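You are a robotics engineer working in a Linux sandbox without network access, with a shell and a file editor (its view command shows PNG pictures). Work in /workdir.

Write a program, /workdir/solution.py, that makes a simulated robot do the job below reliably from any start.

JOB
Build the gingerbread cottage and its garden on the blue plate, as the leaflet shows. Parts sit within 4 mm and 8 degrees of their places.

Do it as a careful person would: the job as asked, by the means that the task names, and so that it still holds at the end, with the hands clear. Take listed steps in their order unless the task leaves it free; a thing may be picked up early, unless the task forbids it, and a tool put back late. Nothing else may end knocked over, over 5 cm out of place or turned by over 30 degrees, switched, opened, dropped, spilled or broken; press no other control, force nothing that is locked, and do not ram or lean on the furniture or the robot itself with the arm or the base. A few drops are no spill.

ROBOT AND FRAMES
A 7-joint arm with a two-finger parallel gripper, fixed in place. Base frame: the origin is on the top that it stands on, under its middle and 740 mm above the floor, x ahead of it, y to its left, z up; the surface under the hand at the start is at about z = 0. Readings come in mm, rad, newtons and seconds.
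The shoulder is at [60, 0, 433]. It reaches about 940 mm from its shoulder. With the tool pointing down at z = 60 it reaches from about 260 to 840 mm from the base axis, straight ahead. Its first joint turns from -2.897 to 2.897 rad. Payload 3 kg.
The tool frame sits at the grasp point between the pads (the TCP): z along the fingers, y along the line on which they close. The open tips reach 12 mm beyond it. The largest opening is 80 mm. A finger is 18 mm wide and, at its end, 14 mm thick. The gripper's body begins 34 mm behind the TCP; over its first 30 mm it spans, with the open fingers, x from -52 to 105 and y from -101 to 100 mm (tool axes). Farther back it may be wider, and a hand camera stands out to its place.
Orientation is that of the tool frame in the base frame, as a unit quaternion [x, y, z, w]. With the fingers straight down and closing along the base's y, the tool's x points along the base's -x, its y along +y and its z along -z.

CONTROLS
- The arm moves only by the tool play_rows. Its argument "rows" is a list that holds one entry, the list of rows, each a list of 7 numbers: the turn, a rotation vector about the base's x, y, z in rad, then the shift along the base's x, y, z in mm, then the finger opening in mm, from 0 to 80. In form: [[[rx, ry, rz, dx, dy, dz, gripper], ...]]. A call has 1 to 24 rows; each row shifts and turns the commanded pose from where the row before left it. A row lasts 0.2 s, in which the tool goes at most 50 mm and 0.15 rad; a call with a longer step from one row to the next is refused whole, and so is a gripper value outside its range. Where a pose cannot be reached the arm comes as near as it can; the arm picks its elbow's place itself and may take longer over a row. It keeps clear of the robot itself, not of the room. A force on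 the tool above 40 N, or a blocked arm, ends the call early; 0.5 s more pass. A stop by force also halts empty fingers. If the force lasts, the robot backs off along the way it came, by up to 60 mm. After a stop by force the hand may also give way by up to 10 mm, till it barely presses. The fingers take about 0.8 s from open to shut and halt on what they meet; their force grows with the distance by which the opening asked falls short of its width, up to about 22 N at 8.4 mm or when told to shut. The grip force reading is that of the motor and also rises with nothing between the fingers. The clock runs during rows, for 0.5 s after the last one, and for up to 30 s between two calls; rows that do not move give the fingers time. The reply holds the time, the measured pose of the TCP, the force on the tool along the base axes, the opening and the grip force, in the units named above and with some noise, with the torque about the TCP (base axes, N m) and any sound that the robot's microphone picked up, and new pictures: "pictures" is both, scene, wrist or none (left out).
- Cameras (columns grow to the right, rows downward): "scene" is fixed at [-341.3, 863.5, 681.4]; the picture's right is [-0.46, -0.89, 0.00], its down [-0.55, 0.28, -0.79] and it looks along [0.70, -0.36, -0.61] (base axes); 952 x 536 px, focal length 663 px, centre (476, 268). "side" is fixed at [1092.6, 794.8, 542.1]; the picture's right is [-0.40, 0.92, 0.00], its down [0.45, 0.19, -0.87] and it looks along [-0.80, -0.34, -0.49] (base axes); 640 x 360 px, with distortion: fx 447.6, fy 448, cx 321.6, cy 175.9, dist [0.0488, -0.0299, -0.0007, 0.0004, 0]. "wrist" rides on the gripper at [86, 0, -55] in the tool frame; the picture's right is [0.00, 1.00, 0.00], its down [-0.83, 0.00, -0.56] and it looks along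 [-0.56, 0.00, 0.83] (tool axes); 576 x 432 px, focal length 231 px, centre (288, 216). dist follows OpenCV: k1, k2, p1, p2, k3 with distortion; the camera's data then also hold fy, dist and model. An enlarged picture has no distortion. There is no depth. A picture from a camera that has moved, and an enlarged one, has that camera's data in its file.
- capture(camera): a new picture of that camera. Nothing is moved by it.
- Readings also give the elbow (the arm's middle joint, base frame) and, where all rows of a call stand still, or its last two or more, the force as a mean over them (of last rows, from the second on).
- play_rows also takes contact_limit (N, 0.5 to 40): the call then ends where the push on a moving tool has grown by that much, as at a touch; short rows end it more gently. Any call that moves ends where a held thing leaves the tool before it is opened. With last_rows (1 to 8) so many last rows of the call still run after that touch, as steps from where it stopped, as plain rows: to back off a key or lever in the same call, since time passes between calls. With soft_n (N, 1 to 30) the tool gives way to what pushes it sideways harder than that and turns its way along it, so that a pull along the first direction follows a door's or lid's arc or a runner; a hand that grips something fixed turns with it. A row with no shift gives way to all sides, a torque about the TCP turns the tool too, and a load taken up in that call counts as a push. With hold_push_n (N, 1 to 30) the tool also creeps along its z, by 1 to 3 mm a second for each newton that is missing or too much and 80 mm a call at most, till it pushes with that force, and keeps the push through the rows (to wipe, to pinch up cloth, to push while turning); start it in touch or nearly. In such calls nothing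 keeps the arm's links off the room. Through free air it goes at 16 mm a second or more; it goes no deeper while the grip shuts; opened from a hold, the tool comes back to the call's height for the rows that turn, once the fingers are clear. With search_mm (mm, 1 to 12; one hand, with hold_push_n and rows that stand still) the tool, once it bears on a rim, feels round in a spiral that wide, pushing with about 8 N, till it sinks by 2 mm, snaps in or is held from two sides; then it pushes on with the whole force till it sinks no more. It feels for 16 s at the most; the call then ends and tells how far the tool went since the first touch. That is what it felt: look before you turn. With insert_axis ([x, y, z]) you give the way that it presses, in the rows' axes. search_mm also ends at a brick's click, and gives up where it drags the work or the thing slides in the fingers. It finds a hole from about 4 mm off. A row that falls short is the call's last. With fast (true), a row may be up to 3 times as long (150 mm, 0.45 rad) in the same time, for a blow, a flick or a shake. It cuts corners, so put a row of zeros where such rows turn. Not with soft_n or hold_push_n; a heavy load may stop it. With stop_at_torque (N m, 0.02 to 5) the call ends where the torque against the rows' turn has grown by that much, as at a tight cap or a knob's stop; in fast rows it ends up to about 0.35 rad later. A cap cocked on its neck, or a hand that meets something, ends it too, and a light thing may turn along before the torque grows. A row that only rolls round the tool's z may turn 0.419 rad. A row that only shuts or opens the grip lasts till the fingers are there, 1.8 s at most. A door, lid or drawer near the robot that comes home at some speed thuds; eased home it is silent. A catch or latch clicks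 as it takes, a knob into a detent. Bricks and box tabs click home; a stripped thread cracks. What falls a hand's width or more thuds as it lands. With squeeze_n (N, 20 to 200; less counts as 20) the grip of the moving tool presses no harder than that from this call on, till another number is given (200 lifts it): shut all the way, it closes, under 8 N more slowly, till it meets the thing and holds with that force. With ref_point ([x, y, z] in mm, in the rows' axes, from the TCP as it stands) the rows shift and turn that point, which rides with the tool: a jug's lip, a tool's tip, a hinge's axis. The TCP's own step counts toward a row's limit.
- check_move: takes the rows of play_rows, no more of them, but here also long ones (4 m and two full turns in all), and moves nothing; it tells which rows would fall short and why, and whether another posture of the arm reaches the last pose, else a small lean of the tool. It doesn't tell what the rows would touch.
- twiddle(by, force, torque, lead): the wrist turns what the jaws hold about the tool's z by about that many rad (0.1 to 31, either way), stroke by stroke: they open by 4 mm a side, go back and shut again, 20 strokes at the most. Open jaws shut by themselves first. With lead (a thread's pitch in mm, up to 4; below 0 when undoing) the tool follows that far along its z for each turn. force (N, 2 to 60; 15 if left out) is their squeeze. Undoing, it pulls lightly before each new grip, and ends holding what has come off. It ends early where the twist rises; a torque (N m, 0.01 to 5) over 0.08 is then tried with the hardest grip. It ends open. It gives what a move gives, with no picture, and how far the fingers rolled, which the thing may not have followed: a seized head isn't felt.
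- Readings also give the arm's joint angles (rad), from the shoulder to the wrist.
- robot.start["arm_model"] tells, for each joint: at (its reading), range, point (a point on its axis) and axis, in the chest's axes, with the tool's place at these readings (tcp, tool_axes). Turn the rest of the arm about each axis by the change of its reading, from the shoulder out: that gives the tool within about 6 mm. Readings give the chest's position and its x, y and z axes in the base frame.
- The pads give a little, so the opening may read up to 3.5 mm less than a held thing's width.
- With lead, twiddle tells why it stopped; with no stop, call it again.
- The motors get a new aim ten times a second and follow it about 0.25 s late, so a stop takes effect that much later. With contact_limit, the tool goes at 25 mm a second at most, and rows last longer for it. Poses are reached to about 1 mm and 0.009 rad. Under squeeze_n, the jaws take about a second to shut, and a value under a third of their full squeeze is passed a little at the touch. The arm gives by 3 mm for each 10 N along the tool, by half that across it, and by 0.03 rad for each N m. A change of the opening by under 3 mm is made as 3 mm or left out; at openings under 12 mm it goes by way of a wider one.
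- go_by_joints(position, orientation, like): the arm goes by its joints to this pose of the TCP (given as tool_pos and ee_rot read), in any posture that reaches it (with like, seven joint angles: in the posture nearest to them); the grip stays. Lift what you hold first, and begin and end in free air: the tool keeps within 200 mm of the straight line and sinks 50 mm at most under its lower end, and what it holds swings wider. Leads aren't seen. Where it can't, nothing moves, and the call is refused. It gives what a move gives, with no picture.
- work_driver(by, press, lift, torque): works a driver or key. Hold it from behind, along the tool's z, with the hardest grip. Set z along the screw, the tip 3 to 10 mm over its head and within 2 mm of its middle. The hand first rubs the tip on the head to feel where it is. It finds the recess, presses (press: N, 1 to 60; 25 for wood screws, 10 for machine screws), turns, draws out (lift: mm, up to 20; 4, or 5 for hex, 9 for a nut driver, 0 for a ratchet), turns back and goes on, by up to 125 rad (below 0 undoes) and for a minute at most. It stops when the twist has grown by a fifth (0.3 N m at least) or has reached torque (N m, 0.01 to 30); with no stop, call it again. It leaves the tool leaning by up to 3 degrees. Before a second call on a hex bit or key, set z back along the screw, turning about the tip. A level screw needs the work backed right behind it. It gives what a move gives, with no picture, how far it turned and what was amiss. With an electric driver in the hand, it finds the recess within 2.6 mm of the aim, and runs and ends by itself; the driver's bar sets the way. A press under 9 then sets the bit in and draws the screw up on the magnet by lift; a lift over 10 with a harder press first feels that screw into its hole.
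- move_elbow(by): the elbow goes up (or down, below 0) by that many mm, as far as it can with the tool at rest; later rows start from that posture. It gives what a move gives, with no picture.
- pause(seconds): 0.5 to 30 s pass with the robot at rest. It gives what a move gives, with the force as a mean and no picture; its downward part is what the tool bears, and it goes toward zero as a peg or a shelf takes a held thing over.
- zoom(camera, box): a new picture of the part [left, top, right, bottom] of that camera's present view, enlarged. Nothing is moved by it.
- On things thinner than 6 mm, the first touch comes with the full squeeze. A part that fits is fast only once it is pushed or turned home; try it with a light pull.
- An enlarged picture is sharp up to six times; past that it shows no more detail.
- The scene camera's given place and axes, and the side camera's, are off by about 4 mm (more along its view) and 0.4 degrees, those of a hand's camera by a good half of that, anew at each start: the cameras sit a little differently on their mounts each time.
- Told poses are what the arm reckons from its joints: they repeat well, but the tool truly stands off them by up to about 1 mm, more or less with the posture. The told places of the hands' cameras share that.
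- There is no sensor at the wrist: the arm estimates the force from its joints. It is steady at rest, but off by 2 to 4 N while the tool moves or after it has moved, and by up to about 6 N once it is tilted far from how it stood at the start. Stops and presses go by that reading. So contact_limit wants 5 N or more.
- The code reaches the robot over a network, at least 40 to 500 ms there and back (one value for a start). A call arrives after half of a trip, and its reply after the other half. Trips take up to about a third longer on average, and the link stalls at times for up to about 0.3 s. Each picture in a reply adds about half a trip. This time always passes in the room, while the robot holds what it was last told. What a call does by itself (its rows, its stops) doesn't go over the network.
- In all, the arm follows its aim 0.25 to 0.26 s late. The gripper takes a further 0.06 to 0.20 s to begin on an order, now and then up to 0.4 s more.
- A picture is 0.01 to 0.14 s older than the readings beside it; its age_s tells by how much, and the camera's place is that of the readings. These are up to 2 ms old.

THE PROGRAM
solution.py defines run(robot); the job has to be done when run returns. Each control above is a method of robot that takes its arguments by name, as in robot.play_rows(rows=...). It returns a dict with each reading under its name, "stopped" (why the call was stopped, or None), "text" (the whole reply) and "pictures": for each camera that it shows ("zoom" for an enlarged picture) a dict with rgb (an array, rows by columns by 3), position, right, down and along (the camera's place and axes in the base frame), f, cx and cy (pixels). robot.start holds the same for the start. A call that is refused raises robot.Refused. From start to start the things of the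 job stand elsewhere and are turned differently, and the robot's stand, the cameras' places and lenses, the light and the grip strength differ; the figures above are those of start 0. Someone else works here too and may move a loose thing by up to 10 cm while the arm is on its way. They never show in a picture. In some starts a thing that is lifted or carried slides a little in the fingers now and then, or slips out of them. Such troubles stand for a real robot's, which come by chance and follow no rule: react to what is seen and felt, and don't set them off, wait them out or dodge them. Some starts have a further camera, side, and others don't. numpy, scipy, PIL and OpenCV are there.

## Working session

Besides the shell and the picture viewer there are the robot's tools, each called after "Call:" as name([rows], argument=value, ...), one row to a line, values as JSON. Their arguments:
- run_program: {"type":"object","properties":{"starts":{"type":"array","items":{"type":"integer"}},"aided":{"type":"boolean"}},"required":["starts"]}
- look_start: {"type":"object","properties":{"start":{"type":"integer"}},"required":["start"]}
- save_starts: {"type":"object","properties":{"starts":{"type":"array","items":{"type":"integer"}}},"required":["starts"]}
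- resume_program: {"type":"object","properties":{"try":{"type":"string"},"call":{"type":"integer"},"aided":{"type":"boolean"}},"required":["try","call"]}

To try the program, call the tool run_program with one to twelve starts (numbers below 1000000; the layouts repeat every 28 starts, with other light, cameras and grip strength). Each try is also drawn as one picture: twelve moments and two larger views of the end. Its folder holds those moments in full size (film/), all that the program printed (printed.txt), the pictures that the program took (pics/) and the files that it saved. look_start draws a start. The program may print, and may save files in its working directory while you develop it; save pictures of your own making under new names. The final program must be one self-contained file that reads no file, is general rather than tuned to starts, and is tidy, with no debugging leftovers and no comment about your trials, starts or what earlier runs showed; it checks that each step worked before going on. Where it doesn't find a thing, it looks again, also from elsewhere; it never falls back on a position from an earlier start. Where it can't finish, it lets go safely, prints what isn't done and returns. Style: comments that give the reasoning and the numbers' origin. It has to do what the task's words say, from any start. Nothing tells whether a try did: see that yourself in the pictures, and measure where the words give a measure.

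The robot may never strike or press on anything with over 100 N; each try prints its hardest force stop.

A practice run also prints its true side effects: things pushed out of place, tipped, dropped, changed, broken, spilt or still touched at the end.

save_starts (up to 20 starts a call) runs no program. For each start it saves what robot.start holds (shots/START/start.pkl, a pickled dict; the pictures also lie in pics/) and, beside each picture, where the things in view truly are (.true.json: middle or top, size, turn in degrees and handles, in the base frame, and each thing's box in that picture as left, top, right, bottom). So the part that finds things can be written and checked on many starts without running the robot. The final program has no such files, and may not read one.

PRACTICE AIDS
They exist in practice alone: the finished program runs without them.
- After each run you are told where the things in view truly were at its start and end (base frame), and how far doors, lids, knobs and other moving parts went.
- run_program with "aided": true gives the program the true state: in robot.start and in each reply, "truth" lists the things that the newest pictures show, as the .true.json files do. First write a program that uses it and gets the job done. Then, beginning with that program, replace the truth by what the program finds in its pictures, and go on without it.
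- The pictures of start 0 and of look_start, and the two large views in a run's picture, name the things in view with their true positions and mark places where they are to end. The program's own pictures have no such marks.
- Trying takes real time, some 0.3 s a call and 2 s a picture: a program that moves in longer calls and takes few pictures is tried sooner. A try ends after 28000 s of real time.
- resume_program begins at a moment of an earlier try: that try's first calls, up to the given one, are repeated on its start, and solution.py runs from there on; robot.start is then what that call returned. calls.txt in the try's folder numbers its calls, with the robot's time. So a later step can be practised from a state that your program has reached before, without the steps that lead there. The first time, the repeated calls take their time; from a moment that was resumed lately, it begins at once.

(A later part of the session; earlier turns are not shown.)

View /workdir/dev/a.jpg

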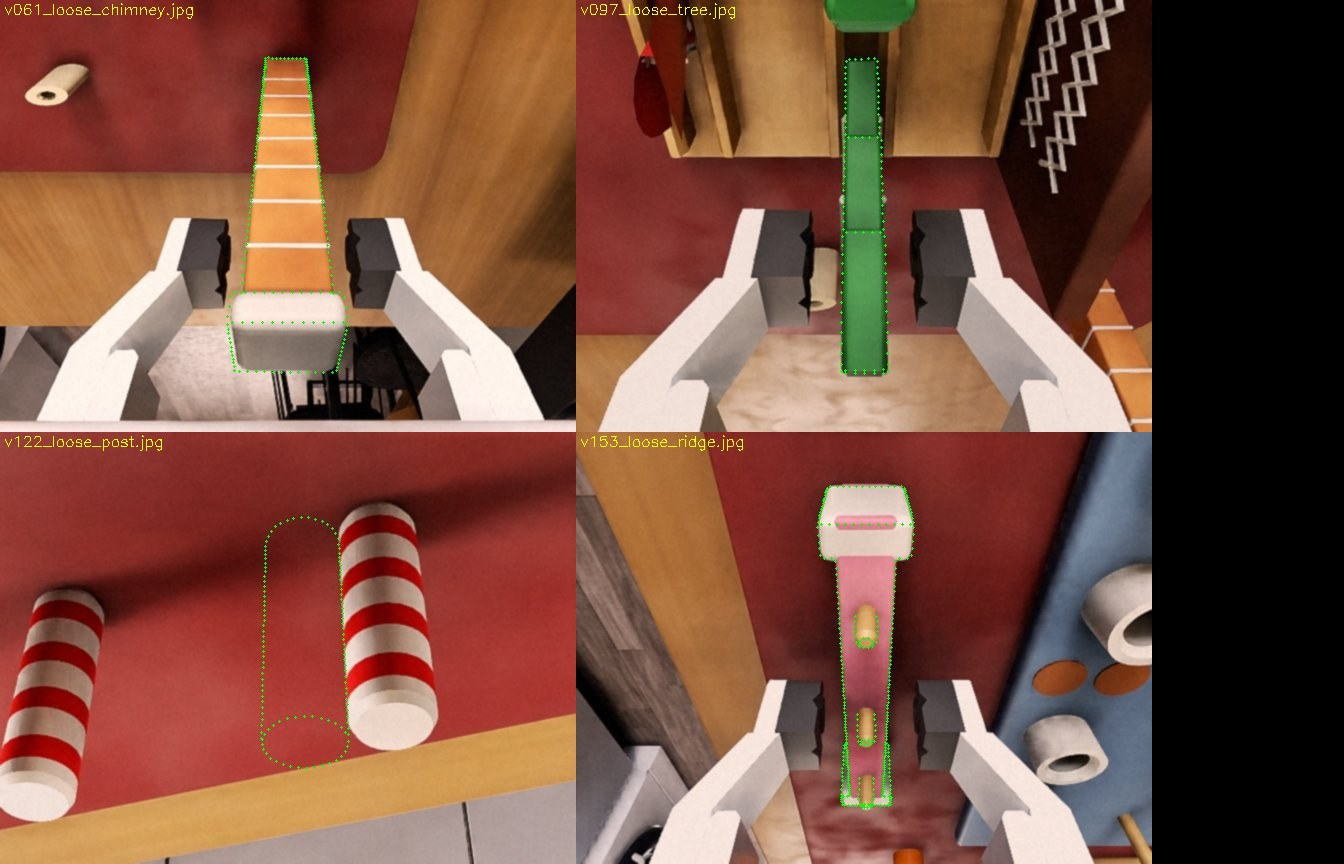

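```bash
cd /workdir && ls && wc -l src/*.py dev/*.py && cat src/p1_shapes.py
```

```text
dev
mk.py
pics
runs
shots
solution.py
src
start0
  263 src/p1_shapes.py
  215 src/p2_fit.py
  139 src/p3_arm.py
  134 src/p5_plan.py
  186 src/p6_build.py
   22 dev/cal.py
   24 dev/col.py
   23 dev/exp_frag.py
   35 dev/exp_ridge.py
   40 dev/explib.py
   13 dev/f2.py
   20 dev/f3.py
   10 dev/f4.py
   15 dev/f5.py
   25 dev/f6.py
   15 dev/f7.py
   34 dev/fitplate.py
   92 dev/harness.py
   20 dev/layout.py
   16 dev/logs.py
   98 dev/mfit.py
   11 dev/mont.py
   19 dev/ov.py
   22 dev/prog1.py
   22 dev/prog2.py
   32 dev/prog3.py
   34 dev/prog4.py
   14 dev/rel.py
   18 dev/t.py
   25 dev/tools.py
   19 dev/tplan.py
 1655 total
"""Build the gingerbread cottage and its garden on the blue plate.

The kit's parts are known as solid models. They are found by colour, measured by fitting the
models' edges to pictures, and carried in the leaflet's order. Each part is measured again
before the grasp, in the fingers, and in its place. Units are mm, degrees, N and s.
"""
import itertools
from typing import NamedTuple

import cv2
import numpy as np
from numpy.linalg import inv, norm
from scipy.spatial import ConvexHull
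from scipy.spatial.transform import Rotation


# ---------------------------------------------------------------------------------------------
# Poses are 4 x 4 matrices.

def frame(rotation=np.eye(3), place=(0, 0, 0)):
    pose = np.eye(4)
    pose[:3, :3], pose[:3, 3] = rotation, place
    return pose


def shift(x, y, z):
    return frame(place=(x, y, z))


def turn(axis, degrees):
    return frame(Rotation.from_euler(axis, degrees, degrees=True).as_matrix())


def apply(pose, points):
    return np.asarray(points, float) @ pose[:3, :3].T + pose[:3, 3]


def twist(pose):
    """A pose as six numbers: the shift, then the rotation vector in degrees."""
    return np.r_[pose[:3, 3], Rotation.from_matrix(pose[:3, :3]).as_rotvec(degrees=True)]


def untwist(six):
    return frame(Rotation.from_rotvec(six[3:], degrees=True).as_matrix(), six[:3])


def heading(vector):
    return np.degrees(np.arctan2(vector[1], vector[0]))


def wrap(degrees):
    return (degrees + 180) % 360 - 180


def unit(vectors):
    return vectors / np.maximum(norm(vectors, axis=-1, keepdims=True), 1e-9)


# ---------------------------------------------------------------------------------------------
# Shapes are unions of convex solids, each given by its colour and its corner points.

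def box(x, y, z):
    return np.array(list(itertools.product(x, y, z)), float)


def slab(outline, y=(-4, 4)):
    """A prism over an outline in x and z. All the biscuits are 8 thick."""
    return np.array([(x, side, z) for x, z in outline for side in y], float)


def lathe(profile, x=0, y=0, sides=20):
    """A round solid about an upright axis, from (radius, height) pairs."""
    angles = np.arange(sides) * 2 * np.pi / sides
    return np.array([(x + r * np.cos(a), y + r * np.sin(a), z)
                     for r, z in profile for a in angles])


def both_sides(outline):
    return [outline, [(-x, z) for x, z in outline]]


class Shape:
    """Holds a model's bounding planes, points along its edges and points on its skin."""

    def __init__(self, solids, spacing=2.0):
        self.colours = [colour for colour, _ in solids]
        self.solids = [points for _, points in solids]
        self.corners = np.vstack(self.solids)
        self.middle = (self.corners.min(0) + self.corners.max(0)) / 2
        self.radius = norm(self.corners - self.middle, axis=1).max()
        hulls = [ConvexHull(points) for points in self.solids]
        faces = [np.unique(hull.equations.round(4), axis=0) for hull in hulls]
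        self.planes = np.vstack(faces)
        self.starts = np.cumsum([0] + [len(f) for f in faces[:-1]])
        edges = self._outside(np.vstack([self._edges(k, hull, spacing)
                                         for k, hull in enumerate(hulls)]))
        self.edge, self.tangent = edges[:, 1:4], edges[:, 4:7]
        self.face_a, self.face_b = edges[:, 7:10], edges[:, 10:13]
        self.edge_colour = np.array(self.colours)[edges[:, 0].astype(int)]
        skin = self._outside(np.vstack([self._skin(k, hull, spacing)
                                        for k, hull in enumerate(hulls)]))
        self.skin, self.normal = skin[:, 1:4], skin[:, 4:7]
        self.skin_colour = np.array(self.colours)[skin[:, 0].astype(int)]

    @staticmethod
    def _edges(index, hull, spacing):
        rows = []
        normals = hull.equations[:, :3]
        for i, corner in itertools.product(range(len(normals)), range(3)):
            j = hull.neighbors[i, corner]
            if j > i and normals[i] @ normals[j] < 0.9999:
                a, b = hull.points[np.delete(hull.simplices[i], corner)]
                count = max(1, int(norm(b - a) / spacing))
                rows += [[index, *(a + (b - a) * (k + 0.5) / count), *unit(b - a),
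                          *normals[i], *normals[j]] for k in range(count)]
        return np.array(rows)

    @staticmethod
    def _skin(index, hull, spacing):
        random = np.random.default_rng(index)
        triangles = hull.points[hull.simplices]
        sides = triangles[:, 1:] - triangles[:, :1]
        area = norm(np.cross(sides[:, 0], sides[:, 1]), axis=1) / 2
        count = int(area.sum() / (2 * spacing ** 2)) + 1
        chosen = random.choice(len(area), count, p=area / area.sum())
        points = (random.dirichlet((1, 1, 1), count)[:, :, None] * triangles[chosen]).sum(1)
        return np.c_[np.full(count, index), points, hull.equations[chosen, :3]]

    def _outside(self, rows):
        """Drops the points that lie on a seam or inside another solid of this shape."""
        depth = self.distances(rows[:, 1:4])
        depth[np.arange(len(rows)), rows[:, 0].astype(int)] = 1
        return rows[depth.min(1) > 0.05]

    def distances(self, points):
        """From each point to each solid: negative inside, and never too large outside."""
        heights = points @ self.planes[:, :3].T + self.planes[:, 3]
        return np.maximum.reduceat(heights, self.starts, axis=1)

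    def hides(self, points, eye, margin=-0.1):
        """Which points are behind this shape, grown by margin, as seen from eye."""
        hidden = np.zeros(len(points), bool)
        rays = unit(eye - points)
        near = norm(np.cross(self.middle - points, rays), axis=1) < self.radius + margin + 1
        if near.any():
            planes = self.planes.astype(np.float32)
            heights = points[near].astype(np.float32) @ planes[:, :3].T + (planes[:, 3] - margin)
            slopes = rays[near].astype(np.float32) @ planes[:, :3].T + 1e-9
            crossing = -heights / slopes
            enter = np.maximum.reduceat(np.where(slopes < 0, crossing, 0), self.starts, axis=1)
            leave = np.minimum.reduceat(np.where(slopes > 0, crossing, 1e9), self.starts, axis=1)
            before_eye = enter < norm(eye - points[near], axis=1)[:, None]
            hidden[near] = ((leave > enter + 0.2) & (leave > 0.8) & before_eye).any(1)
        return hidden


# ---------------------------------------------------------------------------------------------
# The kit, as measured in enlarged pictures. A part's origin is the middle of its foot. The
# plate's origin is the middle of its top, with x to the right and y to the back in the leaflet.

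PLATE_THICKNESS = 8
GABLE_Y = (59, -27)                   # back and front slot
WALL_X, HOUSE_Y = 44, 16
DOOR_AT, CHIMNEY_AT, PEG_AT = (0, -41), (30, 92), (98, -40)
TREES_AT = ((100, 50), (-100, 40))
POSTS_AT = ((-75, -93), (-30, -93), (30, -93), (75, -93))
EAVE = (60.5, 65)                     # x and z of the corner between a gable's slope and its stop
ROOF_LEAN = 50                        # of a laid roof panel, from upright
NOTCH_Z, RIDGE_HEIGHT, RIDGE_PEG_PITCH, STEM_HEIGHT = 96, 20, 36, 22


def plate_solids():
    solids = [("blue", box((-133.8, 133.8), (-112.1, 112.1), (-PLATE_THICKNESS, 0))),
              ("wood", lathe([(3, 0), (3, 30.5), (2, 32)], *PEG_AT, 12))]

    def rails(at, across, half_gap, half_length):
        """Two rails, 12 high, with a lead-in on the sides that face each other."""
        profile = [(0, 0), (4.8, 0), (4.8, 12), (2, 12), (0, 9)]
        for outline in both_sides([(half_gap + x, z) for x, z in profile]):
            points = slab(outline, (-half_length, half_length))
            solids.append(("white", (points if across == "x" else points[:, [1, 0, 2]]) + (*at, 0)))

    for y in GABLE_Y:
        rails((0, y), "y", 4.8, 31.8)
        rails((0, y), "x", 52.8, 9.5)
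    for x in (-WALL_X, WALL_X):
        rails((x, HOUSE_Y), "x", 4.8, 28)
    for at, half_x, half_y in [(DOOR_AT, 15.8, 4.8), (CHIMNEY_AT, 10.8, 10.8),
                               (TREES_AT[0], 11.8, 4.8), (TREES_AT[1], 11.8, 4.8)]:
        rails(at, "y", half_y, half_x)
        rails(at, "x", half_x, half_y + 4.8)
    solids += [("white", lathe([(11.2, 0), (11.2, 12)], *at)) for at in POSTS_AT]
    solids += [("orange", lathe([(8.1, 0), (8.1, 0.3)], 0, y)) for y in (-63, -82, -101)]
    return solids


def window(x, z, half):
    return "window", box((x - half, x + half), (-5, 5), (z - half, z + half))


def gable_solids():
    outlines = [[(-52, 0), (52, 0), (52, 47), (-52, 47)],
                [(-52, 47), (52, 47), (52, 72.2), (23.7, 96), (-23.7, 96), (-52, 72.2)]]
    for outline in ([(7, 96), (23.7, 96), (9.4, 108), (8.4, 108), (7, 105)],
                    [(52, 47), (66.2, 60.9), EAVE, (52, 72.2)],
                    [EAVE, (66.2, 60.9), (72, 66.6), (66.1, 71.6)]):
        outlines += both_sides(outline)
    return ([("ginger", slab(outline)) for outline in outlines]
            + [window(0, 71.5, 10), window(-29, 33.5, 8), window(29, 33.5, 8)])


def tree_solids():
    tiers = [(11, 0, 11, 18), (24, 18, 10, 41), (18, 41, 6.5, 61), (12, 61, 0.6, 80)]
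    return [("green", slab([(-a, low), (a, low), (b, high), (-b, high)]))
            for a, low, b, high in tiers]


def door_solids():
    arch = [(15 * np.cos(a), 36 + 15 * np.sin(a)) for a in np.linspace(0, np.pi, 11)]
    return [("red", slab([(-15, 0), (15, 0)] + arch))]


def ridge_solids():
    return ([("pink", box((-50.3, 50.3), (-6, 6), (0, RIDGE_HEIGHT)))]
            + [("white", box((50.3 * s, 57.8 * s), (-9, 9), (0, RIDGE_HEIGHT))) for s in (-1, 1)]
            + [("wood", lathe([(2.4, RIDGE_HEIGHT), (2.4, 28), (1.5, 29)], k * RIDGE_PEG_PITCH, 0, 8))
               for k in (-1, 0, 1)])


def post_solids():
    bands = [0, 2, 6, 11.5, 15.5, 21, 25, 30.5, 34.5, 40]
    return [(("white", "red")[k % 2], lathe([(6, low), (6, high)], sides=16))
            for k, (low, high) in enumerate(zip(bands, bands[1:]))]


PLATE = Shape(plate_solids(), 3.0)
SHAPES = {
    "gable": Shape(gable_solids()),
    "wall": Shape([("ginger", box((-38.3, 38.3), (-4, 4), (0, 66))),
                   window(-17, 37, 10), window(17, 37, 10)]),
    "roof panel": Shape([("brown", box((-60, 60), (-4, 4), (0, 58)))]),
    "ridge": Shape(ridge_solids(), 1.5),
    "gumdrop": Shape([("orange", lathe([(9, 0), (9, 9), (8, 15), (4, 18)]))], 1.0),
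    "chimney": Shape([("fudge", box((-10, 10), (-10, 10), (0, 120))),
                      ("white", box((-12, 12), (-12, 12), (120, 126)))]),
    "door": Shape(door_solids(), 1.5),
    "tree": Shape(tree_solids(), 1.5),
    "post": Shape(post_solids(), 1.0),
    "stem": Shape([("cream", lathe([(10, 0), (10, STEM_HEIGHT)]))], 1.0),
    "cap": Shape([("red", lathe([(18, 0), (18, 10), (14.5, 17), (6.5, 21)], sides=24))], 1.5),
}

# The hand in the tool frame, measured in side views. A finger is given with its pad's face
# at y = 0. The pads have a V-groove along z and one along x, which cross 3 beyond the TCP.
PAD_OUTLINE = [(-9, -6), (9, -6), (9, 8), (5, 12), (-5, 12), (-9, 8)]
FINGER = Shape([("black", slab(PAD_OUTLINE, (0, 9.5))), ("white", slab(PAD_OUTLINE, (9.5, 14.3))),
                ("white", np.vstack([box((-9, 9), (8, 15.5), [-6]), box((-9, 9), (17, 26), [-22])])),
                ("white", box((-10.5, 10.5), (12, 26), (-37, -22)))], 1.0)
HAND = Shape([("white", box((-20, 20), (-102, 102), (-115, -35))),            # body
              ("black", box((-53, -30), (-17, 17), (-82, -37))),              # box behind it
              ("black", slab([(79, -66), (97, -43), (108, -62), (91, -86)], (-14, 14))),  # camera
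              ("black", slab([(28, -85), (28, -101), (86, -80), (80, -66)], (-6, 6))),    # its arm
              ("white", lathe([(48, -260), (48, -100)], sides=12))], 5.0)     # wrist
```

```bash
cd /workdir && cat src/p2_fit.py src/p3_arm.py
```

```text
# ---------------------------------------------------------------------------------------------
# Measuring: uncertain poses are adjusted till the models' edges lie on the pictures' edges.

class Pose:
    """An uncertain pose: a guess and its spread along and about its own axes (0 = fixed)."""

    def __init__(self, guess, spread=(0,) * 6):
        self.value, self.guess = guess.copy(), guess.copy()
        self.spread = np.array(spread, float)

    def loosen(self, *spread):
        """Takes the present value as the guess for the next measurement."""
        self.guess, self.spread = self.value.copy(), np.array(spread, float)
        return self


def product(chain):
    pose = np.eye(4)
    for link in chain:
        pose = pose @ link.value
    return pose


class Body:
    """A shape at the end of a chain of poses that begins at the robot's base."""

    def __init__(self, shape, *chain):
        self.shape, self.chain = shape, list(chain)

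    @property
    def pose(self):
        return product(self.chain)

    def hides(self, points, eye, margin=-0.1):
        back = inv(self.pose)
        return self.shape.hides(apply(back, points), apply(back, eye), margin)


class View:
    """A picture, its camera's chain of poses, and the hand as it stood at that moment."""

    def __init__(self, picture, camera, tool, opening):
        self.rgb = cv2.GaussianBlur(picture["rgb"].astype(np.float32), (0, 0), 0.8)
        self.f, self.centre = picture["f"], np.array([picture["cx"], picture["cy"]])
        self.size = np.array(self.rgb.shape[1::-1])
        self.camera, self.tool = camera, tool
        self.fingers = [Body(FINGER, tool, Pose(turn("z", a) @ shift(0, opening / 2, 0)))
                        for a in (0, 180)]
        self.hand = self.fingers + [Body(HAND, tool)] * (tool not in camera)

    @property
    def eye(self):
        return product(self.camera)[:3, 3]

    def project(self, points):
        local = apply(inv(product(self.camera)), points)
        depth = np.maximum(local[..., 2], 1)
        return local[..., :2] / depth[..., None] * self.f + self.centre, depth

    def shows(self, points, blockers):
        """Which points are in the picture and behind neither the hand nor a blocker."""
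        pixels, depth = self.project(points)
        shown = (depth > 20) & (pixels > 4).all(1) & (pixels < self.size - 4).all(1)
        for body, margin in [(b, -0.1) for b in blockers] + [(b, 0.0) for b in self.hand]:
            shown[shown] = ~body.hides(points[shown], self.eye, margin)
        return shown

    def sample(self, pixels, image=None):
        """The image at an array of pixel places with two leading axes."""
        pixels = (pixels - 0.5).astype(np.float32)
        return cv2.remap(self.rgb if image is None else image, pixels[..., 0], pixels[..., 1],
                         cv2.INTER_LINEAR, borderMode=cv2.BORDER_REPLICATE)


class Outline:
    """The edges of one body that one view shows, with the picture's contrast across them."""

    STEP = 0.5  # px between the contrast's samples

    def __init__(self, view, body, blockers):
        shape, pose = body.shape, body.pose
        to_eye = unit(apply(inv(pose), view.eye) - shape.edge)
        a, b = (shape.face_a * to_eye).sum(1), (shape.face_b * to_eye).sum(1)
        rim = a * b < 0
        # Faces that meet at under 45 degrees show no line, and faces seen edge-on a double one.
        crease = ((shape.face_a * shape.face_b).sum(1) < 0.7) & (np.minimum(a, b) > 0.15)
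        chosen = np.flatnonzero(rim | crease)
        chosen = chosen[view.shows(apply(pose, shape.edge[chosen]), {body, *blockers})]
        self.view, self.body, self.chosen = view, body, chosen
        self.trust = np.where(rim[chosen], 1.0, 0.4)

    def look(self, reach):
        """Samples the contrast up to reach mm to either side of where the edges now fall."""
        view, pose = self.view, self.body.pose
        self.points = apply(pose, self.body.shape.edge[self.chosen])
        pixels, depth = view.project(self.points)
        ahead = self.points + 0.1 * self.body.shape.tangent[self.chosen] @ pose[:3, :3].T
        along = unit(view.project(ahead)[0] - pixels)
        across = along[:, ::-1] * (-1, 1)
        self.scale = view.f / np.median(depth)
        self.reach = max(reach * self.scale, 2.0)
        count = int(self.reach / self.STEP) + 2
        offsets = np.arange(-count - 2, count + 3) * self.STEP
        line = pixels[:, None] + offsets[:, None] * across[:, None]
        strip = sum(view.sample(line + k * along[:, None]) for k in (-2, 0, 2)) / 3
        # Dividing by the brightness's root lets edges in the shade count like lit ones.
        self.contrast = (norm(strip[:, 4:] - strip[:, :-4], axis=2)
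                         / np.sqrt(strip[:, 2:-2].max(2) / 128 + 0.15))
        self.offsets = offsets[2:-2]
        sideways = (across * (pixels - view.centre)).sum(1) / view.f
        self.gradient = (np.c_[across, -sideways] * (view.f / depth)[:, None]
                         @ product(view.camera)[:3, :3].T)

    def slopes(self, link):
        """How many px each edge point moves across its edge for each of the link's six axes."""
        total = np.zeros((len(self.points), 6))
        for chain, sign in ((self.body.chain, 1), (self.view.camera, -1)):
            if link in chain:
                pose = product(chain[:chain.index(link) + 1])
                gradient = self.gradient @ pose[:3, :3]
                lever = np.cross(apply(inv(pose), self.points), gradient) * np.pi / 180
                total += sign * np.c_[gradient, lever]
        return total

    def peaks(self):
        """The offset in px of the likeliest edge near each point, and its contrast."""
        left, middle, right = self.contrast[:, :-2], self.contrast[:, 1:-1], self.contrast[:, 2:]
        offsets = self.offsets[1:-1]
        merit = (np.minimum(middle, 50) * (middle >= left) * (middle > right)
                 * np.exp(-(offsets / self.reach) ** 2))
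        best = (np.arange(len(merit)), merit.argmax(1))
        bend = np.minimum(left[best] - 2 * middle[best] + right[best], -1e-6)
        fine = np.clip((left[best] - right[best]) / (2 * bend), -1, 1) * self.STEP
        return offsets[best[1]] + fine, middle[best] * (merit[best] > 0)


def outlines(sights, blockers):
    found = [Outline(view, body, blockers) for view, body in sights]
    return [outline for outline in found if len(outline.chosen) >= 5]


def hunt(sights, link, reach, blockers=()):
    """Moves one link to where most edges match, out of many trials within twice its spread."""
    lines = outlines(sights, blockers)
    if not lines:
        return
    random = np.random.default_rng(0)
    for line in lines:
        line.look(reach)
    slopes = [line.slopes(link) for line in lines]
    seeds = np.zeros((1, 6))
    for size in (2.0, 0.5, 0.15):
        trials = np.vstack([seeds, seeds[random.integers(len(seeds), size=2500)]
                            + random.uniform(-size, size, (2500, 6)) * link.spread])
        score = np.zeros(len(trials))
        for line, slope in zip(lines, slopes):
            some = slice(None, None, len(slope) // 250 + 1)
            merit = (line.contrast / (line.contrast + 20))[some].astype(np.float32)
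            blur = max(1.0, size * reach * line.scale / line.STEP / 30)
            merit = cv2.GaussianBlur(merit, (2 * int(3 * blur) + 1, 1), blur)
            merit = (merit - merit.mean(1, keepdims=True)) * line.trust[some, None]
            column = np.rint((trials @ slope[some].T - line.offsets[0]) / line.STEP).astype(int)
            column = np.clip(column, 0, len(line.offsets) - 1)
            score += merit[np.arange(len(merit)), column].sum(1) * some.step
        seeds = trials[np.argsort(-score)[:12]]
    link.value = link.value @ untwist(seeds[0])


def adjust(sights, links, reaches=(2.5, 2, 1.5, 1.2, 1, 1), blockers=()):
    """Least squares over the links, with edges sought within each reach (mm) in turn.

    Sights are (view, body) pairs. Returns the share of the edges that were found in place,
    and leaves each link's remaining uncertainty in its attribute doubt.
    """
    spread = np.concatenate([link.spread for link in links])
    free = spread > 0
    lines, stiffness = [], np.diag(spread[free] ** -2)
    for number, reach in enumerate(reaches):
        if number % 3 == 0:
            lines = outlines(sights, blockers)
        drift = np.concatenate([twist(inv(link.guess) @ link.value) for link in links])
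        stiffness = np.diag(spread[free] ** -2)
        pull = -stiffness @ drift[free]
        for line in lines:
            line.look(reach)
            offset, contrast = line.peaks()
            # An edge is good to 0.3 mm and 0.5 px; its errors run alike over some four points.
            weight = (line.trust * np.clip((contrast - 6) / 20, 0, 1)
                      / (1 + (offset / (0.4 * line.reach)) ** 2) ** 2
                      / (4 * (0.25 + (0.3 * line.scale) ** 2)))
            slopes = np.hstack([line.slopes(link) for link in links])[:, free]
            stiffness += slopes.T @ (slopes * weight[:, None])
            pull += slopes.T @ (weight * offset)
        step = np.zeros(len(spread))
        step[free] = np.linalg.solve(stiffness, pull)
        for link, six in zip(links, step.reshape(-1, 6)):
            link.value = link.value @ untwist(six)
    doubt = np.zeros(len(spread))
    doubt[free] = np.sqrt(np.diag(inv(stiffness)))
    for link, six in zip(links, doubt.reshape(-1, 6)):
        link.doubt = six
    return support(lines)


def support(lines):
    """The share of the edge points that have a clear edge within 0.7 mm or 1.2 px."""
    found = total = 0.0
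    for line in lines:
        line.look(1.5)
        offset, contrast = line.peaks()
        found += line.trust[(np.abs(offset) < max(0.7 * line.scale, 1.2)) & (contrast > 9)].sum()
        total += line.trust.sum()
    return found / total if total > 10 else 0.0


# ---------------------------------------------------------------------------------------------
# The arm and its cameras.

DOWN = frame(np.diag([-1.0, 1.0, -1.0]))  # fingers down, closing along the base's y
# The wrist camera in the tool frame as built; how it sits today is calibrated at the start.
MOUNT = frame(turn("y", -34.19)[:3, :3] @ turn("z", 90)[:3, :3], (85.7, 0, -55.4))
# From the arm's model: the wrist joint lies 207 behind the TCP and 88 beside the tool's axis,
# and can be 719 from the shoulder. The last joint turns 164 degrees either way from its middle.
WRIST_BACK, WRIST_ASIDE, FULL_STRETCH, FULL_ROLL = 207, 88, 719, 164


def yaw_and_lean(pose):
    """Splits the tool's orientation into a yaw and, in the yawed axes, a lean off the vertical."""
    axis = np.cross((0, 0, -1), pose[:3, 2])
    lean = unit(axis) * np.degrees(np.arccos(np.clip(-pose[2, 2], -1, 1)))
    yaw = heading(Rotation.from_rotvec(-lean, degrees=True).apply(pose[:3, 1])) - 90
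    return yaw, apply(turn("z", -yaw), lean)


def sweep(start, end, parts, laps=0):
    """Poses at these parts of a straight line. An upright load stays upright on the way."""
    (yaw_a, lean_a), (yaw_b, lean_b) = yaw_and_lean(start), yaw_and_lean(end)
    spin = wrap(yaw_b - yaw_a) + 360 * laps
    return [shift(*(start[:3, 3] + (end[:3, 3] - start[:3, 3]) * part))
            @ turn("z", yaw_a + spin * part)
            @ untwist(np.r_[0, 0, 0, lean_a + (lean_b - lean_a) * part]) @ DOWN for part in parts]


def row(start, end, opening):
    spin = Rotation.from_matrix(end[:3, :3] @ start[:3, :3].T).as_rotvec()
    return [float(v) for v in (*spin, *(end[:3, 3] - start[:3, 3]), opening)]


def camera_pose(picture):
    axes = np.array([picture["right"], picture["down"], picture["along"]]).T
    return frame(Rotation.from_matrix(axes).as_matrix(), picture["position"])


def viewpoint(target, yaw, height, slant=0.3, lean=0):
    """The tool pose that has the camera this high over target, set back by slant times that."""
    pose = turn("z", yaw) @ DOWN @ turn("y", lean)
    camera = target + height * (np.array([0, 0, 1]) + slant * apply(turn("z", yaw), (-1, 0, 0)))
    pose[:3, 3] = camera - pose[:3, :3] @ MOUNT[:3, 3]
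    return pose


class Arm:
    def __init__(self, robot):
        self.robot = robot
        self.note(robot.start)
        self.opening = 80.0
        self.lenses = robot.start["pictures"]
        self.shoulder = np.add(robot.start["chest position"], robot.start["arm_model"]["point"][1])
        # Spreads are the task's figures for how far the cameras sit off their told places.
        self.mount = Pose(MOUNT, (2, 2, 3, 0.3, 0.3, 0.3))
        self.scene = Pose(camera_pose(self.lenses["scene"]), (4, 4, 8, 0.4, 0.4, 0.4))
        # The wrist camera's told place has a constant offset in the base frame.
        told = camera_pose(self.lenses["wrist"]) @ inv(MOUNT)
        self.told_offset = told[:3, 3] - self.pose[:3, 3]

    def note(self, reply):
        self.pose = frame(Rotation.from_quat(reply["ee_rot"]).as_matrix(), reply["tool_pos"])
        self.width, self.stopped = reply["width"], reply["stopped"]

    def bearing(self, point):
        return heading(point - self.shoulder)

    def posture(self, pose):
        """The wrist's distance from the shoulder and the last joint's angle off its middle."""
        x, z = pose[:3, 0], pose[:3, 2]
        line = pose[:3, 3] - WRIST_BACK * z - self.shoulder
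        aside = line - (line @ z) * z
        roll = np.degrees(np.arctan2(np.cross(aside, x) @ z, -aside @ x))
        return np.hypot(line @ z, norm(aside) - WRIST_ASIDE), wrap(roll - 45)

    def path(self, start, end, speed, pace=0.13):
        """Poses up to speed mm and pace rad apart, turning the way that the last joint allows."""
        fine = np.linspace(0, 1, 17)
        rolls = np.array([self.posture(pose)[1] for pose in sweep(start, end, fine)])
        laps = 0
        if norm(twist(inv(start) @ end)[3:]) > 45:
            laps = round((rolls[-1] - rolls[0] - wrap(np.diff(rolls)).sum()) / 360)
        poses = sweep(start, end, fine, laps)
        angle = 16 * max(norm(row(a, b, 0)[:3]) for a, b in zip(poses, poses[1:]))
        count = int(max(norm(end[:3, 3] - start[:3, 3]) / speed, angle / pace)) + 1
        steps = np.arange(1.0, count + 1)
        if count > 1 and speed > 10:  # ease in and out
            steps = np.r_[1 / 3, steps[:-1], count - 1 / 3, count]
        return sweep(start, end, steps / count, laps)

    def rows(self, waypoints, speed, pace=0.13):
        poses = [self.pose]
        for end in waypoints:
            poses += self.path(poses[-1], end, speed, pace)
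        return [row(a, b, self.opening) for a, b in zip(poses, poses[1:])]

    def play(self, rows, **options):
        """Returns why the rows were stopped, or None."""
        self.note(self.robot.play_rows(rows=[rows], **options))
        return self.stopped

    def move(self, *waypoints, speed=45, **options):
        """Goes through the waypoints at up to speed mm a row. Returns why it stopped, or None."""
        while waypoints:
            # A call starts from the measured pose, so each is planned anew from there.
            count = max([1] + [k for k in range(1, len(waypoints) + 1)
                               if len(self.rows(waypoints[:k], speed)) <= 24])
            rows = self.rows(waypoints[:count], speed)
            for first in range(0, len(rows), 24):
                if self.play(rows[first:first + 24], **options):
                    return self.stopped
            waypoints = waypoints[count:]
        return None

    def grip(self, opening):
        self.opening = float(min(opening, 80))
        self.play([[0.0] * 6 + [self.opening]] * 2)

    def look(self, camera, points=None, margin=8):
        """A view that is enlarged on the points as far as they allow, or the whole picture."""
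        lens, tool = self.lenses[camera], Pose(self.pose)
        chain = [tool, self.mount] if camera == "wrist" else [self.scene]
        size = np.array(lens["rgb"].shape[1::-1])
        low, high = np.zeros(2), size
        if points is not None:
            pixels, depth = View(lens, chain, tool, self.width).project(points)
            pad = margin * lens["f"] / np.median(depth)
            low, high = np.clip([pixels.min(0) - pad, pixels.max(0) + pad], 0, size)
        half = size / 2 * np.clip(((high - low) / size).max(), 1 / 6, 1)
        middle = np.clip((low + high) / 2, half, size - half)
        corners = [int(v) for v in np.rint(np.r_[middle - half, middle + half])]
        picture = self.robot.zoom(camera=camera, box=corners)["pictures"]["zoom"]
        if camera == "wrist":
            # The camera's data are finer and fresher than the last reading of the tool's pose.
            self.pose = shift(*-self.told_offset) @ camera_pose(picture) @ inv(MOUNT)
            tool.value = tool.guess = self.pose
        return View(picture, chain, tool, self.width)
```

```bash
cd /workdir && cat src/p5_plan.py src/p6_build.py
```

```text
# ---------------------------------------------------------------------------------------------
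# The leaflet's steps, and the choice of a grasp that suits both the pick and the place.

class Step(NamedTuple):
    """A part's seat on its base and its way there, which ends with the entry and the release."""
    kind: str
    seat: np.ndarray
    way: list
    base: str = "plate"


def lowered(kind, seat, depth=12, base="plate"):
    """A step that goes straight down, from 5 mm over a slot or peg of this depth."""
    return Step(kind, seat, [shift(0, 0, depth + 5) @ seat, seat], base)


def wall_step(x):
    # A wall has 0.7 mm to spare at each gable. Turned by 25 degrees it has 2.6, so it goes
    # turned past the gables' slopes, which are 79 high there, and is squared up between them.
    step = lowered("wall", shift(x, HOUSE_Y, 0) @ turn("z", 90))
    way = [shift(0, 0, z) @ step.seat @ turn("z", yaw) for z, yaw in ((110, 25), (55, 25), (50, 0))]
    return Step("wall", step.seat, way + step.way)


def roof_step(yaw):
    # The hand would hit the house at the roof's full lean. So the panel is set into the eaves'
    # stops 15 degrees steeper, which puts its inner corner 8 sin 15 = 2.1 mm up the slope,
    # and the opening fingers lay it down.
    eave = shift(0, HOUSE_Y, 0) @ turn("z", yaw) @ shift(0, -EAVE[0], EAVE[1])
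    slope = eave @ turn("x", -ROOF_LEAN)
    release = slope @ shift(0, 0, 2.1) @ turn("x", 15) @ shift(0, -4, 0)
    return Step("roof panel", slope @ shift(0, -4, 0), [shift(0, 0, 15) @ release, release])


def door_step():
    # The roof hangs over the door's slot, so the door comes in from the front.
    step = lowered("door", shift(*DOOR_AT, 0))
    return Step("door", step.seat, [shift(0, -13, 0) @ step.way[0]] + step.way)


STEPS = ([lowered("gable", shift(0, y, 0)) for y in GABLE_Y]
         + [wall_step(x) for x in (-WALL_X, WALL_X)]
         + [roof_step(yaw) for yaw in (-90, 90)]
         + [lowered("ridge", shift(0, HOUSE_Y, NOTCH_Z) @ turn("z", 90))]
         + [lowered("gumdrop", shift(k * RIDGE_PEG_PITCH, 0, RIDGE_HEIGHT), 9, "ridge")
            for k in (1, 0, -1)]
         + [lowered("chimney", shift(*CHIMNEY_AT, 0)), door_step()]
         + [lowered("tree", shift(*at, 0)) for at in TREES_AT]
         + [lowered("post", shift(*at, 0)) for at in POSTS_AT]
         + [lowered("stem", shift(*PEG_AT, 0), 32), lowered("cap", shift(*PEG_AT, STEM_HEIGHT), 10)])


class Grip(NamedTuple):
    """How a kind of part is held. Its yaws are all alike, as the part is symmetric."""
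    width: float
    height: float       # of the pads' middle over the part's foot
    yaws: tuple
    leans: tuple        # about the line on which the fingers close; positive raises the camera
    back: float = 0     # of the pads' middle behind the part's
    play: float = 4     # of each finger at the release

    def pose(self, yaw, lean):
        """The tool in the part's frame. The pads' grooves cross 3 beyond the TCP."""
        return (shift(0, 0, self.height) @ turn("z", yaw) @ shift(self.back, 0, 0)
                @ DOWN @ turn("y", lean) @ shift(0, 0, -3))


FLAT, SQUARE, ROUND = (0, 180), (0, 90, 180, 270), tuple(range(0, 360, 10))
GRIPS = {
    "gable": Grip(8, 87, FLAT, (0, 20, -20)),
    "wall": Grip(8, 59, FLAT, (0, -20, 20)),
    "roof panel": Grip(8, 52, FLAT, (0, 20, -20), play=8),
    "ridge": Grip(12, 23, FLAT, (0,), play=3),
    "gumdrop": Grip(18, 11, ROUND, (0,)),
    "chimney": Grip(20, 103, SQUARE, (0, 20, -20), play=6),
    "door": Grip(30, 37, (90, 270), (46, 50, 55), back=3.5),
    "tree": Grip(8, 59, FLAT, (0, -20, 20)),
    "post": Grip(12, 33, ROUND, (-15, 45, -45)),
    "stem": Grip(20, 12.5, ROUND, (35, 45)),
    "cap": Grip(36, 12, ROUND, (0, -15, 35, 45)),
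}
PICK_PLAY = 7  # of each finger as it goes down beside a part
HOVER = 60     # this far back from a grasp, the wrist camera has the part in its middle


def cloud(bodies):
    return np.vstack([apply(body.pose, np.vstack([body.shape.edge, body.shape.skin[::2]]))
                      for body in bodies])


def clearance(tool, opening, points, floor):
    """The least gap between the hand and the points or the floor, counted up to 8 mm."""
    local = apply(inv(tool), points)
    body = local[(local[:, 2] < -27) & (np.abs(local[:, :2]) < 116).all(1)]
    local[:, 1] = np.abs(local[:, 1]) - opening / 2
    finger = local[(np.abs(local - (0, 13, -12)) < (19, 21, 33)).all(1)]
    return min(HAND.distances(body).min(initial=8), FINGER.distances(finger).min(initial=8),
               apply(tool, HAND.corners)[:, 2].min() - floor)


def awkwardness(arm, tools, opening, points, floor):
    """A cost for these tool poses: about 1 where a margin gets thin, infinite where it is gone."""
    stretch, roll = np.abs([arm.posture(tool) for tool in tools]).max(0)
    if stretch > FULL_STRETCH - 1 or roll > FULL_ROLL - 8:
        return np.inf
    gap = min(clearance(tool, opening, points, floor) for tool in tools)
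    if gap < -1:  # the measurements' own error
        return np.inf
    return (((8 - gap) / 5) ** 4 + np.exp((stretch - FULL_STRETCH + 20) / 20)
            + np.exp((roll - FULL_ROLL + 25) / 12))


def choose_grasps(arm, part, way, things, floor):
    """Pairs of tool poses in the part's frame, for the pick and for the place, best first."""
    grip, points = GRIPS[part.kind], cloud(things)
    near_part = points[norm(points - part.pose[:3, 3], axis=1) < 250]
    near_seat = points[norm(points - way[-1][:3, 3], axis=1) < 250]
    choices = []
    for lean in grip.leans:
        picks, places = [], []
        for yaw in grip.yaws:
            grasp = grip.pose(yaw, lean)
            tools = [part.pose @ grasp @ shift(0, 0, -back) for back in (0, 25, HOVER)]
            picks.append((awkwardness(arm, tools, grip.width + 2 * PICK_PLAY, near_part, floor),
                          arm.posture(tools[0])[1], grasp))
            tools = [pose @ grasp for pose in way[::-1]]
            places.append((awkwardness(arm, tools, grip.width + 2 * grip.play, near_seat, floor),
                           arm.posture(tools[0])[1], grasp))
        # All else being equal, an upright hand and a short turn are better.
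        choices += [(a[0] + b[0] + abs(lean) / 40 + abs(a[1] - b[1]) / 300, a[2], b[2])
                    for a, b in itertools.product(picks, places) if a[0] + b[0] < np.inf]
    return [choice[1:] for choice in sorted(choices, key=lambda choice: choice[0])]


# ---------------------------------------------------------------------------------------------
# Building.

TALLEST = 134  # the gumdrops on the ridge, over the plate


class Trouble(Exception):
    """An attempt at a step has failed."""


class Part(Body):
    def __init__(self, kind, *chain):
        super().__init__(SHAPES[kind], *chain)
        self.kind = kind


def measure(sights, links, blockers, reach):
    """Adjusts the links; where that fits badly, hunts for the first one within reach too."""
    match = adjust(sights, links, blockers=blockers)
    if match < 0.6:
        first = [link.value for link in links]
        for link in links:
            link.value = link.guess
        hunt([(view, body) for view, body in sights if links[0] in body.chain],
             links[0], reach, blockers)
        second = adjust(sights, links, blockers=blockers)
        if second > match:
            return second
        for link, value in zip(links, first):
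            link.value = value
    return match


class Builder:
    def __init__(self, robot):
        self.arm = Arm(robot)
        self.plate = None
        self.loose, self.built = [], []
        self.load = None  # the held part: (kind, its slide in the fingers, its pose as grasped)

    @property
    def things(self):
        return [self.plate] + self.loose + self.built

    @property
    def floor(self):
        return self.plate.pose[2, 3] - PLATE_THICKNESS

    def base(self, step):
        return next((part for part in self.built if part.kind == step.base), self.plate)

    def held(self, tool):
        kind, slide, grasped = self.load
        return Part(kind, tool, slide, Pose(grasped))

    # -- Looking --------------------------------------------------------------------------------

    def calibrate(self):
        """Fits the plate and both cameras to views from several sides and of the fingers."""
        arm, plate = self.arm, self.plate
        middle, corners = plate.pose[:3, 3], apply(plate.pose, PLATE.corners)
        views = []
        for yaw, height, slant, lean in [(-60, 230, 0.5, 0), (-60, 200, -0.1, 25), (30, 200, 0.1, 0),
                                         (120, 230, 0.9, -20), (170, 230, 0.2, 0)]:
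            arm.move(viewpoint(middle, arm.bearing(middle) + yaw, height, slant, lean))
            views.append(arm.look("wrist", corners, 0))
        sights = [(view, plate) for view in views]
        links = [plate.chain[0].loosen(5, 5, 3, 0.1, 0.1, 2), arm.mount]
        links += [view.tool.loosen(0.3, 0.3, 0.3, 0.02, 0.02, 0.02) for view in views]
        adjust(sights, links, (5, 5, 4, 3, 2, 2))
        # The plate alone cannot tell how far along the tool the camera sits; the fingers can.
        fingers = []
        for opening, sides in ((80, [(40, 55), (-55, -40)]), (30, [(-30, 30)])):
            arm.grip(opening)
            for side in sides:
                view = arm.look("wrist", apply(arm.pose, box((-9, 9), side, (-8, 12))), 6)
                fingers += [(view, finger) for finger in view.fingers]
        spread, arm.mount.spread = arm.mount.spread, np.array([1.0, 2, 3, 0, 0, 0])
        hunt(fingers, arm.mount, 5)
        adjust(fingers, [arm.mount], (1.5, 1, 1))
        arm.mount.spread = spread
        return adjust(sights + fingers, links, (3, 2, 1.5, 1, 1, 0.7))

    def measure_loose(self, part):
        """Measures a standing part from where the hand is. Returns how well it matched."""
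        view = self.arm.look("wrist", apply(part.pose, part.shape.corners), 14)
        spin = 0 if GRIPS[part.kind].yaws is ROUND else 3
        link = part.chain[0].loosen(4, 4, 0.4, 0.2, 0.2, spin)
        return measure([(view, part)], [link], self.things, 10)

    def measure_site(self, step, part=None):
        """Measures the plate and the held or the given part together, with both cameras."""
        arm, base = self.arm, self.base(step)
        body = part or self.held(Pose(arm.pose))
        seat = base.pose @ step.seat
        points = np.vstack([apply(body.pose, body.shape.corners),
                            apply(seat, box((-30, 30), (-30, 30), [0]))])
        wrist, scene = arm.look("wrist", points, 25), arm.look("scene", points, 25)
        body = part or self.held(wrist.tool)
        link = (part.chain[-1].loosen(1.5, 1.5, 1.5, 2, 2, 2) if part
                else self.load[1].loosen(2, 0.2, 2, 0.5, 3, 0.5))
        if GRIPS[step.kind].yaws is ROUND and part:
            link.spread[5] = 0
        links = [link, self.plate.chain[0].loosen(1, 1, 0.5, 0.05, 0.05, 0.3),
                 arm.scene.loosen(1, 1, 1, 0.02, 0.02, 0.02)]
        if base is not self.plate:
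            links.append(base.chain[-1].loosen(0.5, 0.5, 0.3, 0.3, 0.2, 0.3))
        blockers = self.things + [body]
        fixed = [(view, thing) for view in (wrist, scene) for thing in {self.plate, base}]
        plate_match = measure(fixed, links[1:], blockers, 6)
        own = [(wrist, body), (scene, body)]
        match = measure(own, links[:1], blockers, 8)
        adjust(own + fixed, links, (1.2, 1, 1), blockers)
        return plate_match, match

    # -- Moving ---------------------------------------------------------------------------------

    def raised(self, pose):
        """This pose, or one over it at which the hand and its load pass over everything."""
        points = apply(pose, np.vstack([HAND.corners, box((-9, 9), (-55, 55), [12])]))
        if self.load:
            part = self.held(Pose(pose))
            points = np.vstack([points, apply(part.pose, part.shape.corners)])
        return shift(0, 0, max(0, self.plate.pose[2, 3] + TALLEST + 15 - points[:, 2].min())) @ pose

    def go(self, *waypoints, **options):
        if self.arm.move(*waypoints, **options):
            raise Trouble(self.arm.stopped)

    def pick(self, part, grasp, regrasp):
        arm, grip = self.arm, GRIPS[part.kind]
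        arm.opening = min(80, grip.width + 2 * PICK_PLAY)
        hover = part.pose @ grasp @ shift(0, 0, -HOVER)
        self.go(self.raised(arm.pose), self.raised(hover), hover)
        if self.measure_loose(part) < 0.4:
            raise Trouble("it is not where it was")
        self.go(part.pose @ grasp @ shift(0, 0, -30), speed=15)
        self.go(part.pose @ grasp, speed=5, contact_limit=10)
        before = arm.pose
        arm.grip(0)
        if not grip.width - 3.5 < arm.width < grip.width + 3:
            raise Trouble("the fingers did not close on it")
        # The pads centre and square the part; what is left is a slide in their plane.
        slide = twist(inv(before) @ part.pose @ grasp) * (1, 0, 1, 0, 1, 0)
        if grip.yaws is ROUND:
            slide[0] = 0
        self.loose.remove(part)
        self.load = part.kind, Pose(untwist(slide)), inv(regrasp)
        self.go(shift(0, 0, 20) @ arm.pose, speed=10)

    def tool_for(self, pose):
        """The tool's pose that puts the held part at this pose."""
        return pose @ inv(self.held(Pose(np.eye(4))).pose)

    def place(self, step):
        arm, grip, base = self.arm, GRIPS[step.kind], self.base(step)
        self.go(self.raised(arm.pose), self.raised(self.tool_for(base.pose @ step.way[0])))
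        self.measure_site(step)
        self.go(*[self.tool_for(base.pose @ pose) for pose in step.way[:-1]], speed=20)
        self.measure_site(step)
        entry, release = (self.tool_for(base.pose @ pose) for pose in step.way[-2:])
        if norm((entry - arm.pose)[:2, 3]) > 1.5:
            self.go(entry)
        touched = arm.move(shift(0, 0, -2) @ release, speed=2.5, contact_limit=7)
        short = arm.pose[2, 3] - release[2, 3]
        if short > 3.5:
            raise Trouble("it did not go in")
        if not touched and short > -1:  # unload the arm, or it would spring down at the release
            arm.play([[0, 0, 0, 0, 0, float(short + 1.5), 0]])
        arm.grip(grip.width + 2 * grip.play)
        self.load = None
        part = Part(step.kind, *base.chain, Pose(step.seat))
        self.built.append(part)
        self.go(arm.pose @ shift(0, 0, -45), speed=12)
        self.measure_site(step, part)

    def do(self, step):
        arm = self.arm
        part = min((part for part in self.loose if part.kind == step.kind),
                   key=lambda part: norm((part.pose[:3, 3] - arm.shoulder)[:2]))
        way = [self.base(step).pose @ pose for pose in step.way]
        others = [thing for thing in self.things if thing is not part]
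        self.pick(part, *choose_grasps(arm, part, way, others, self.floor)[0])
        self.place(step)
```

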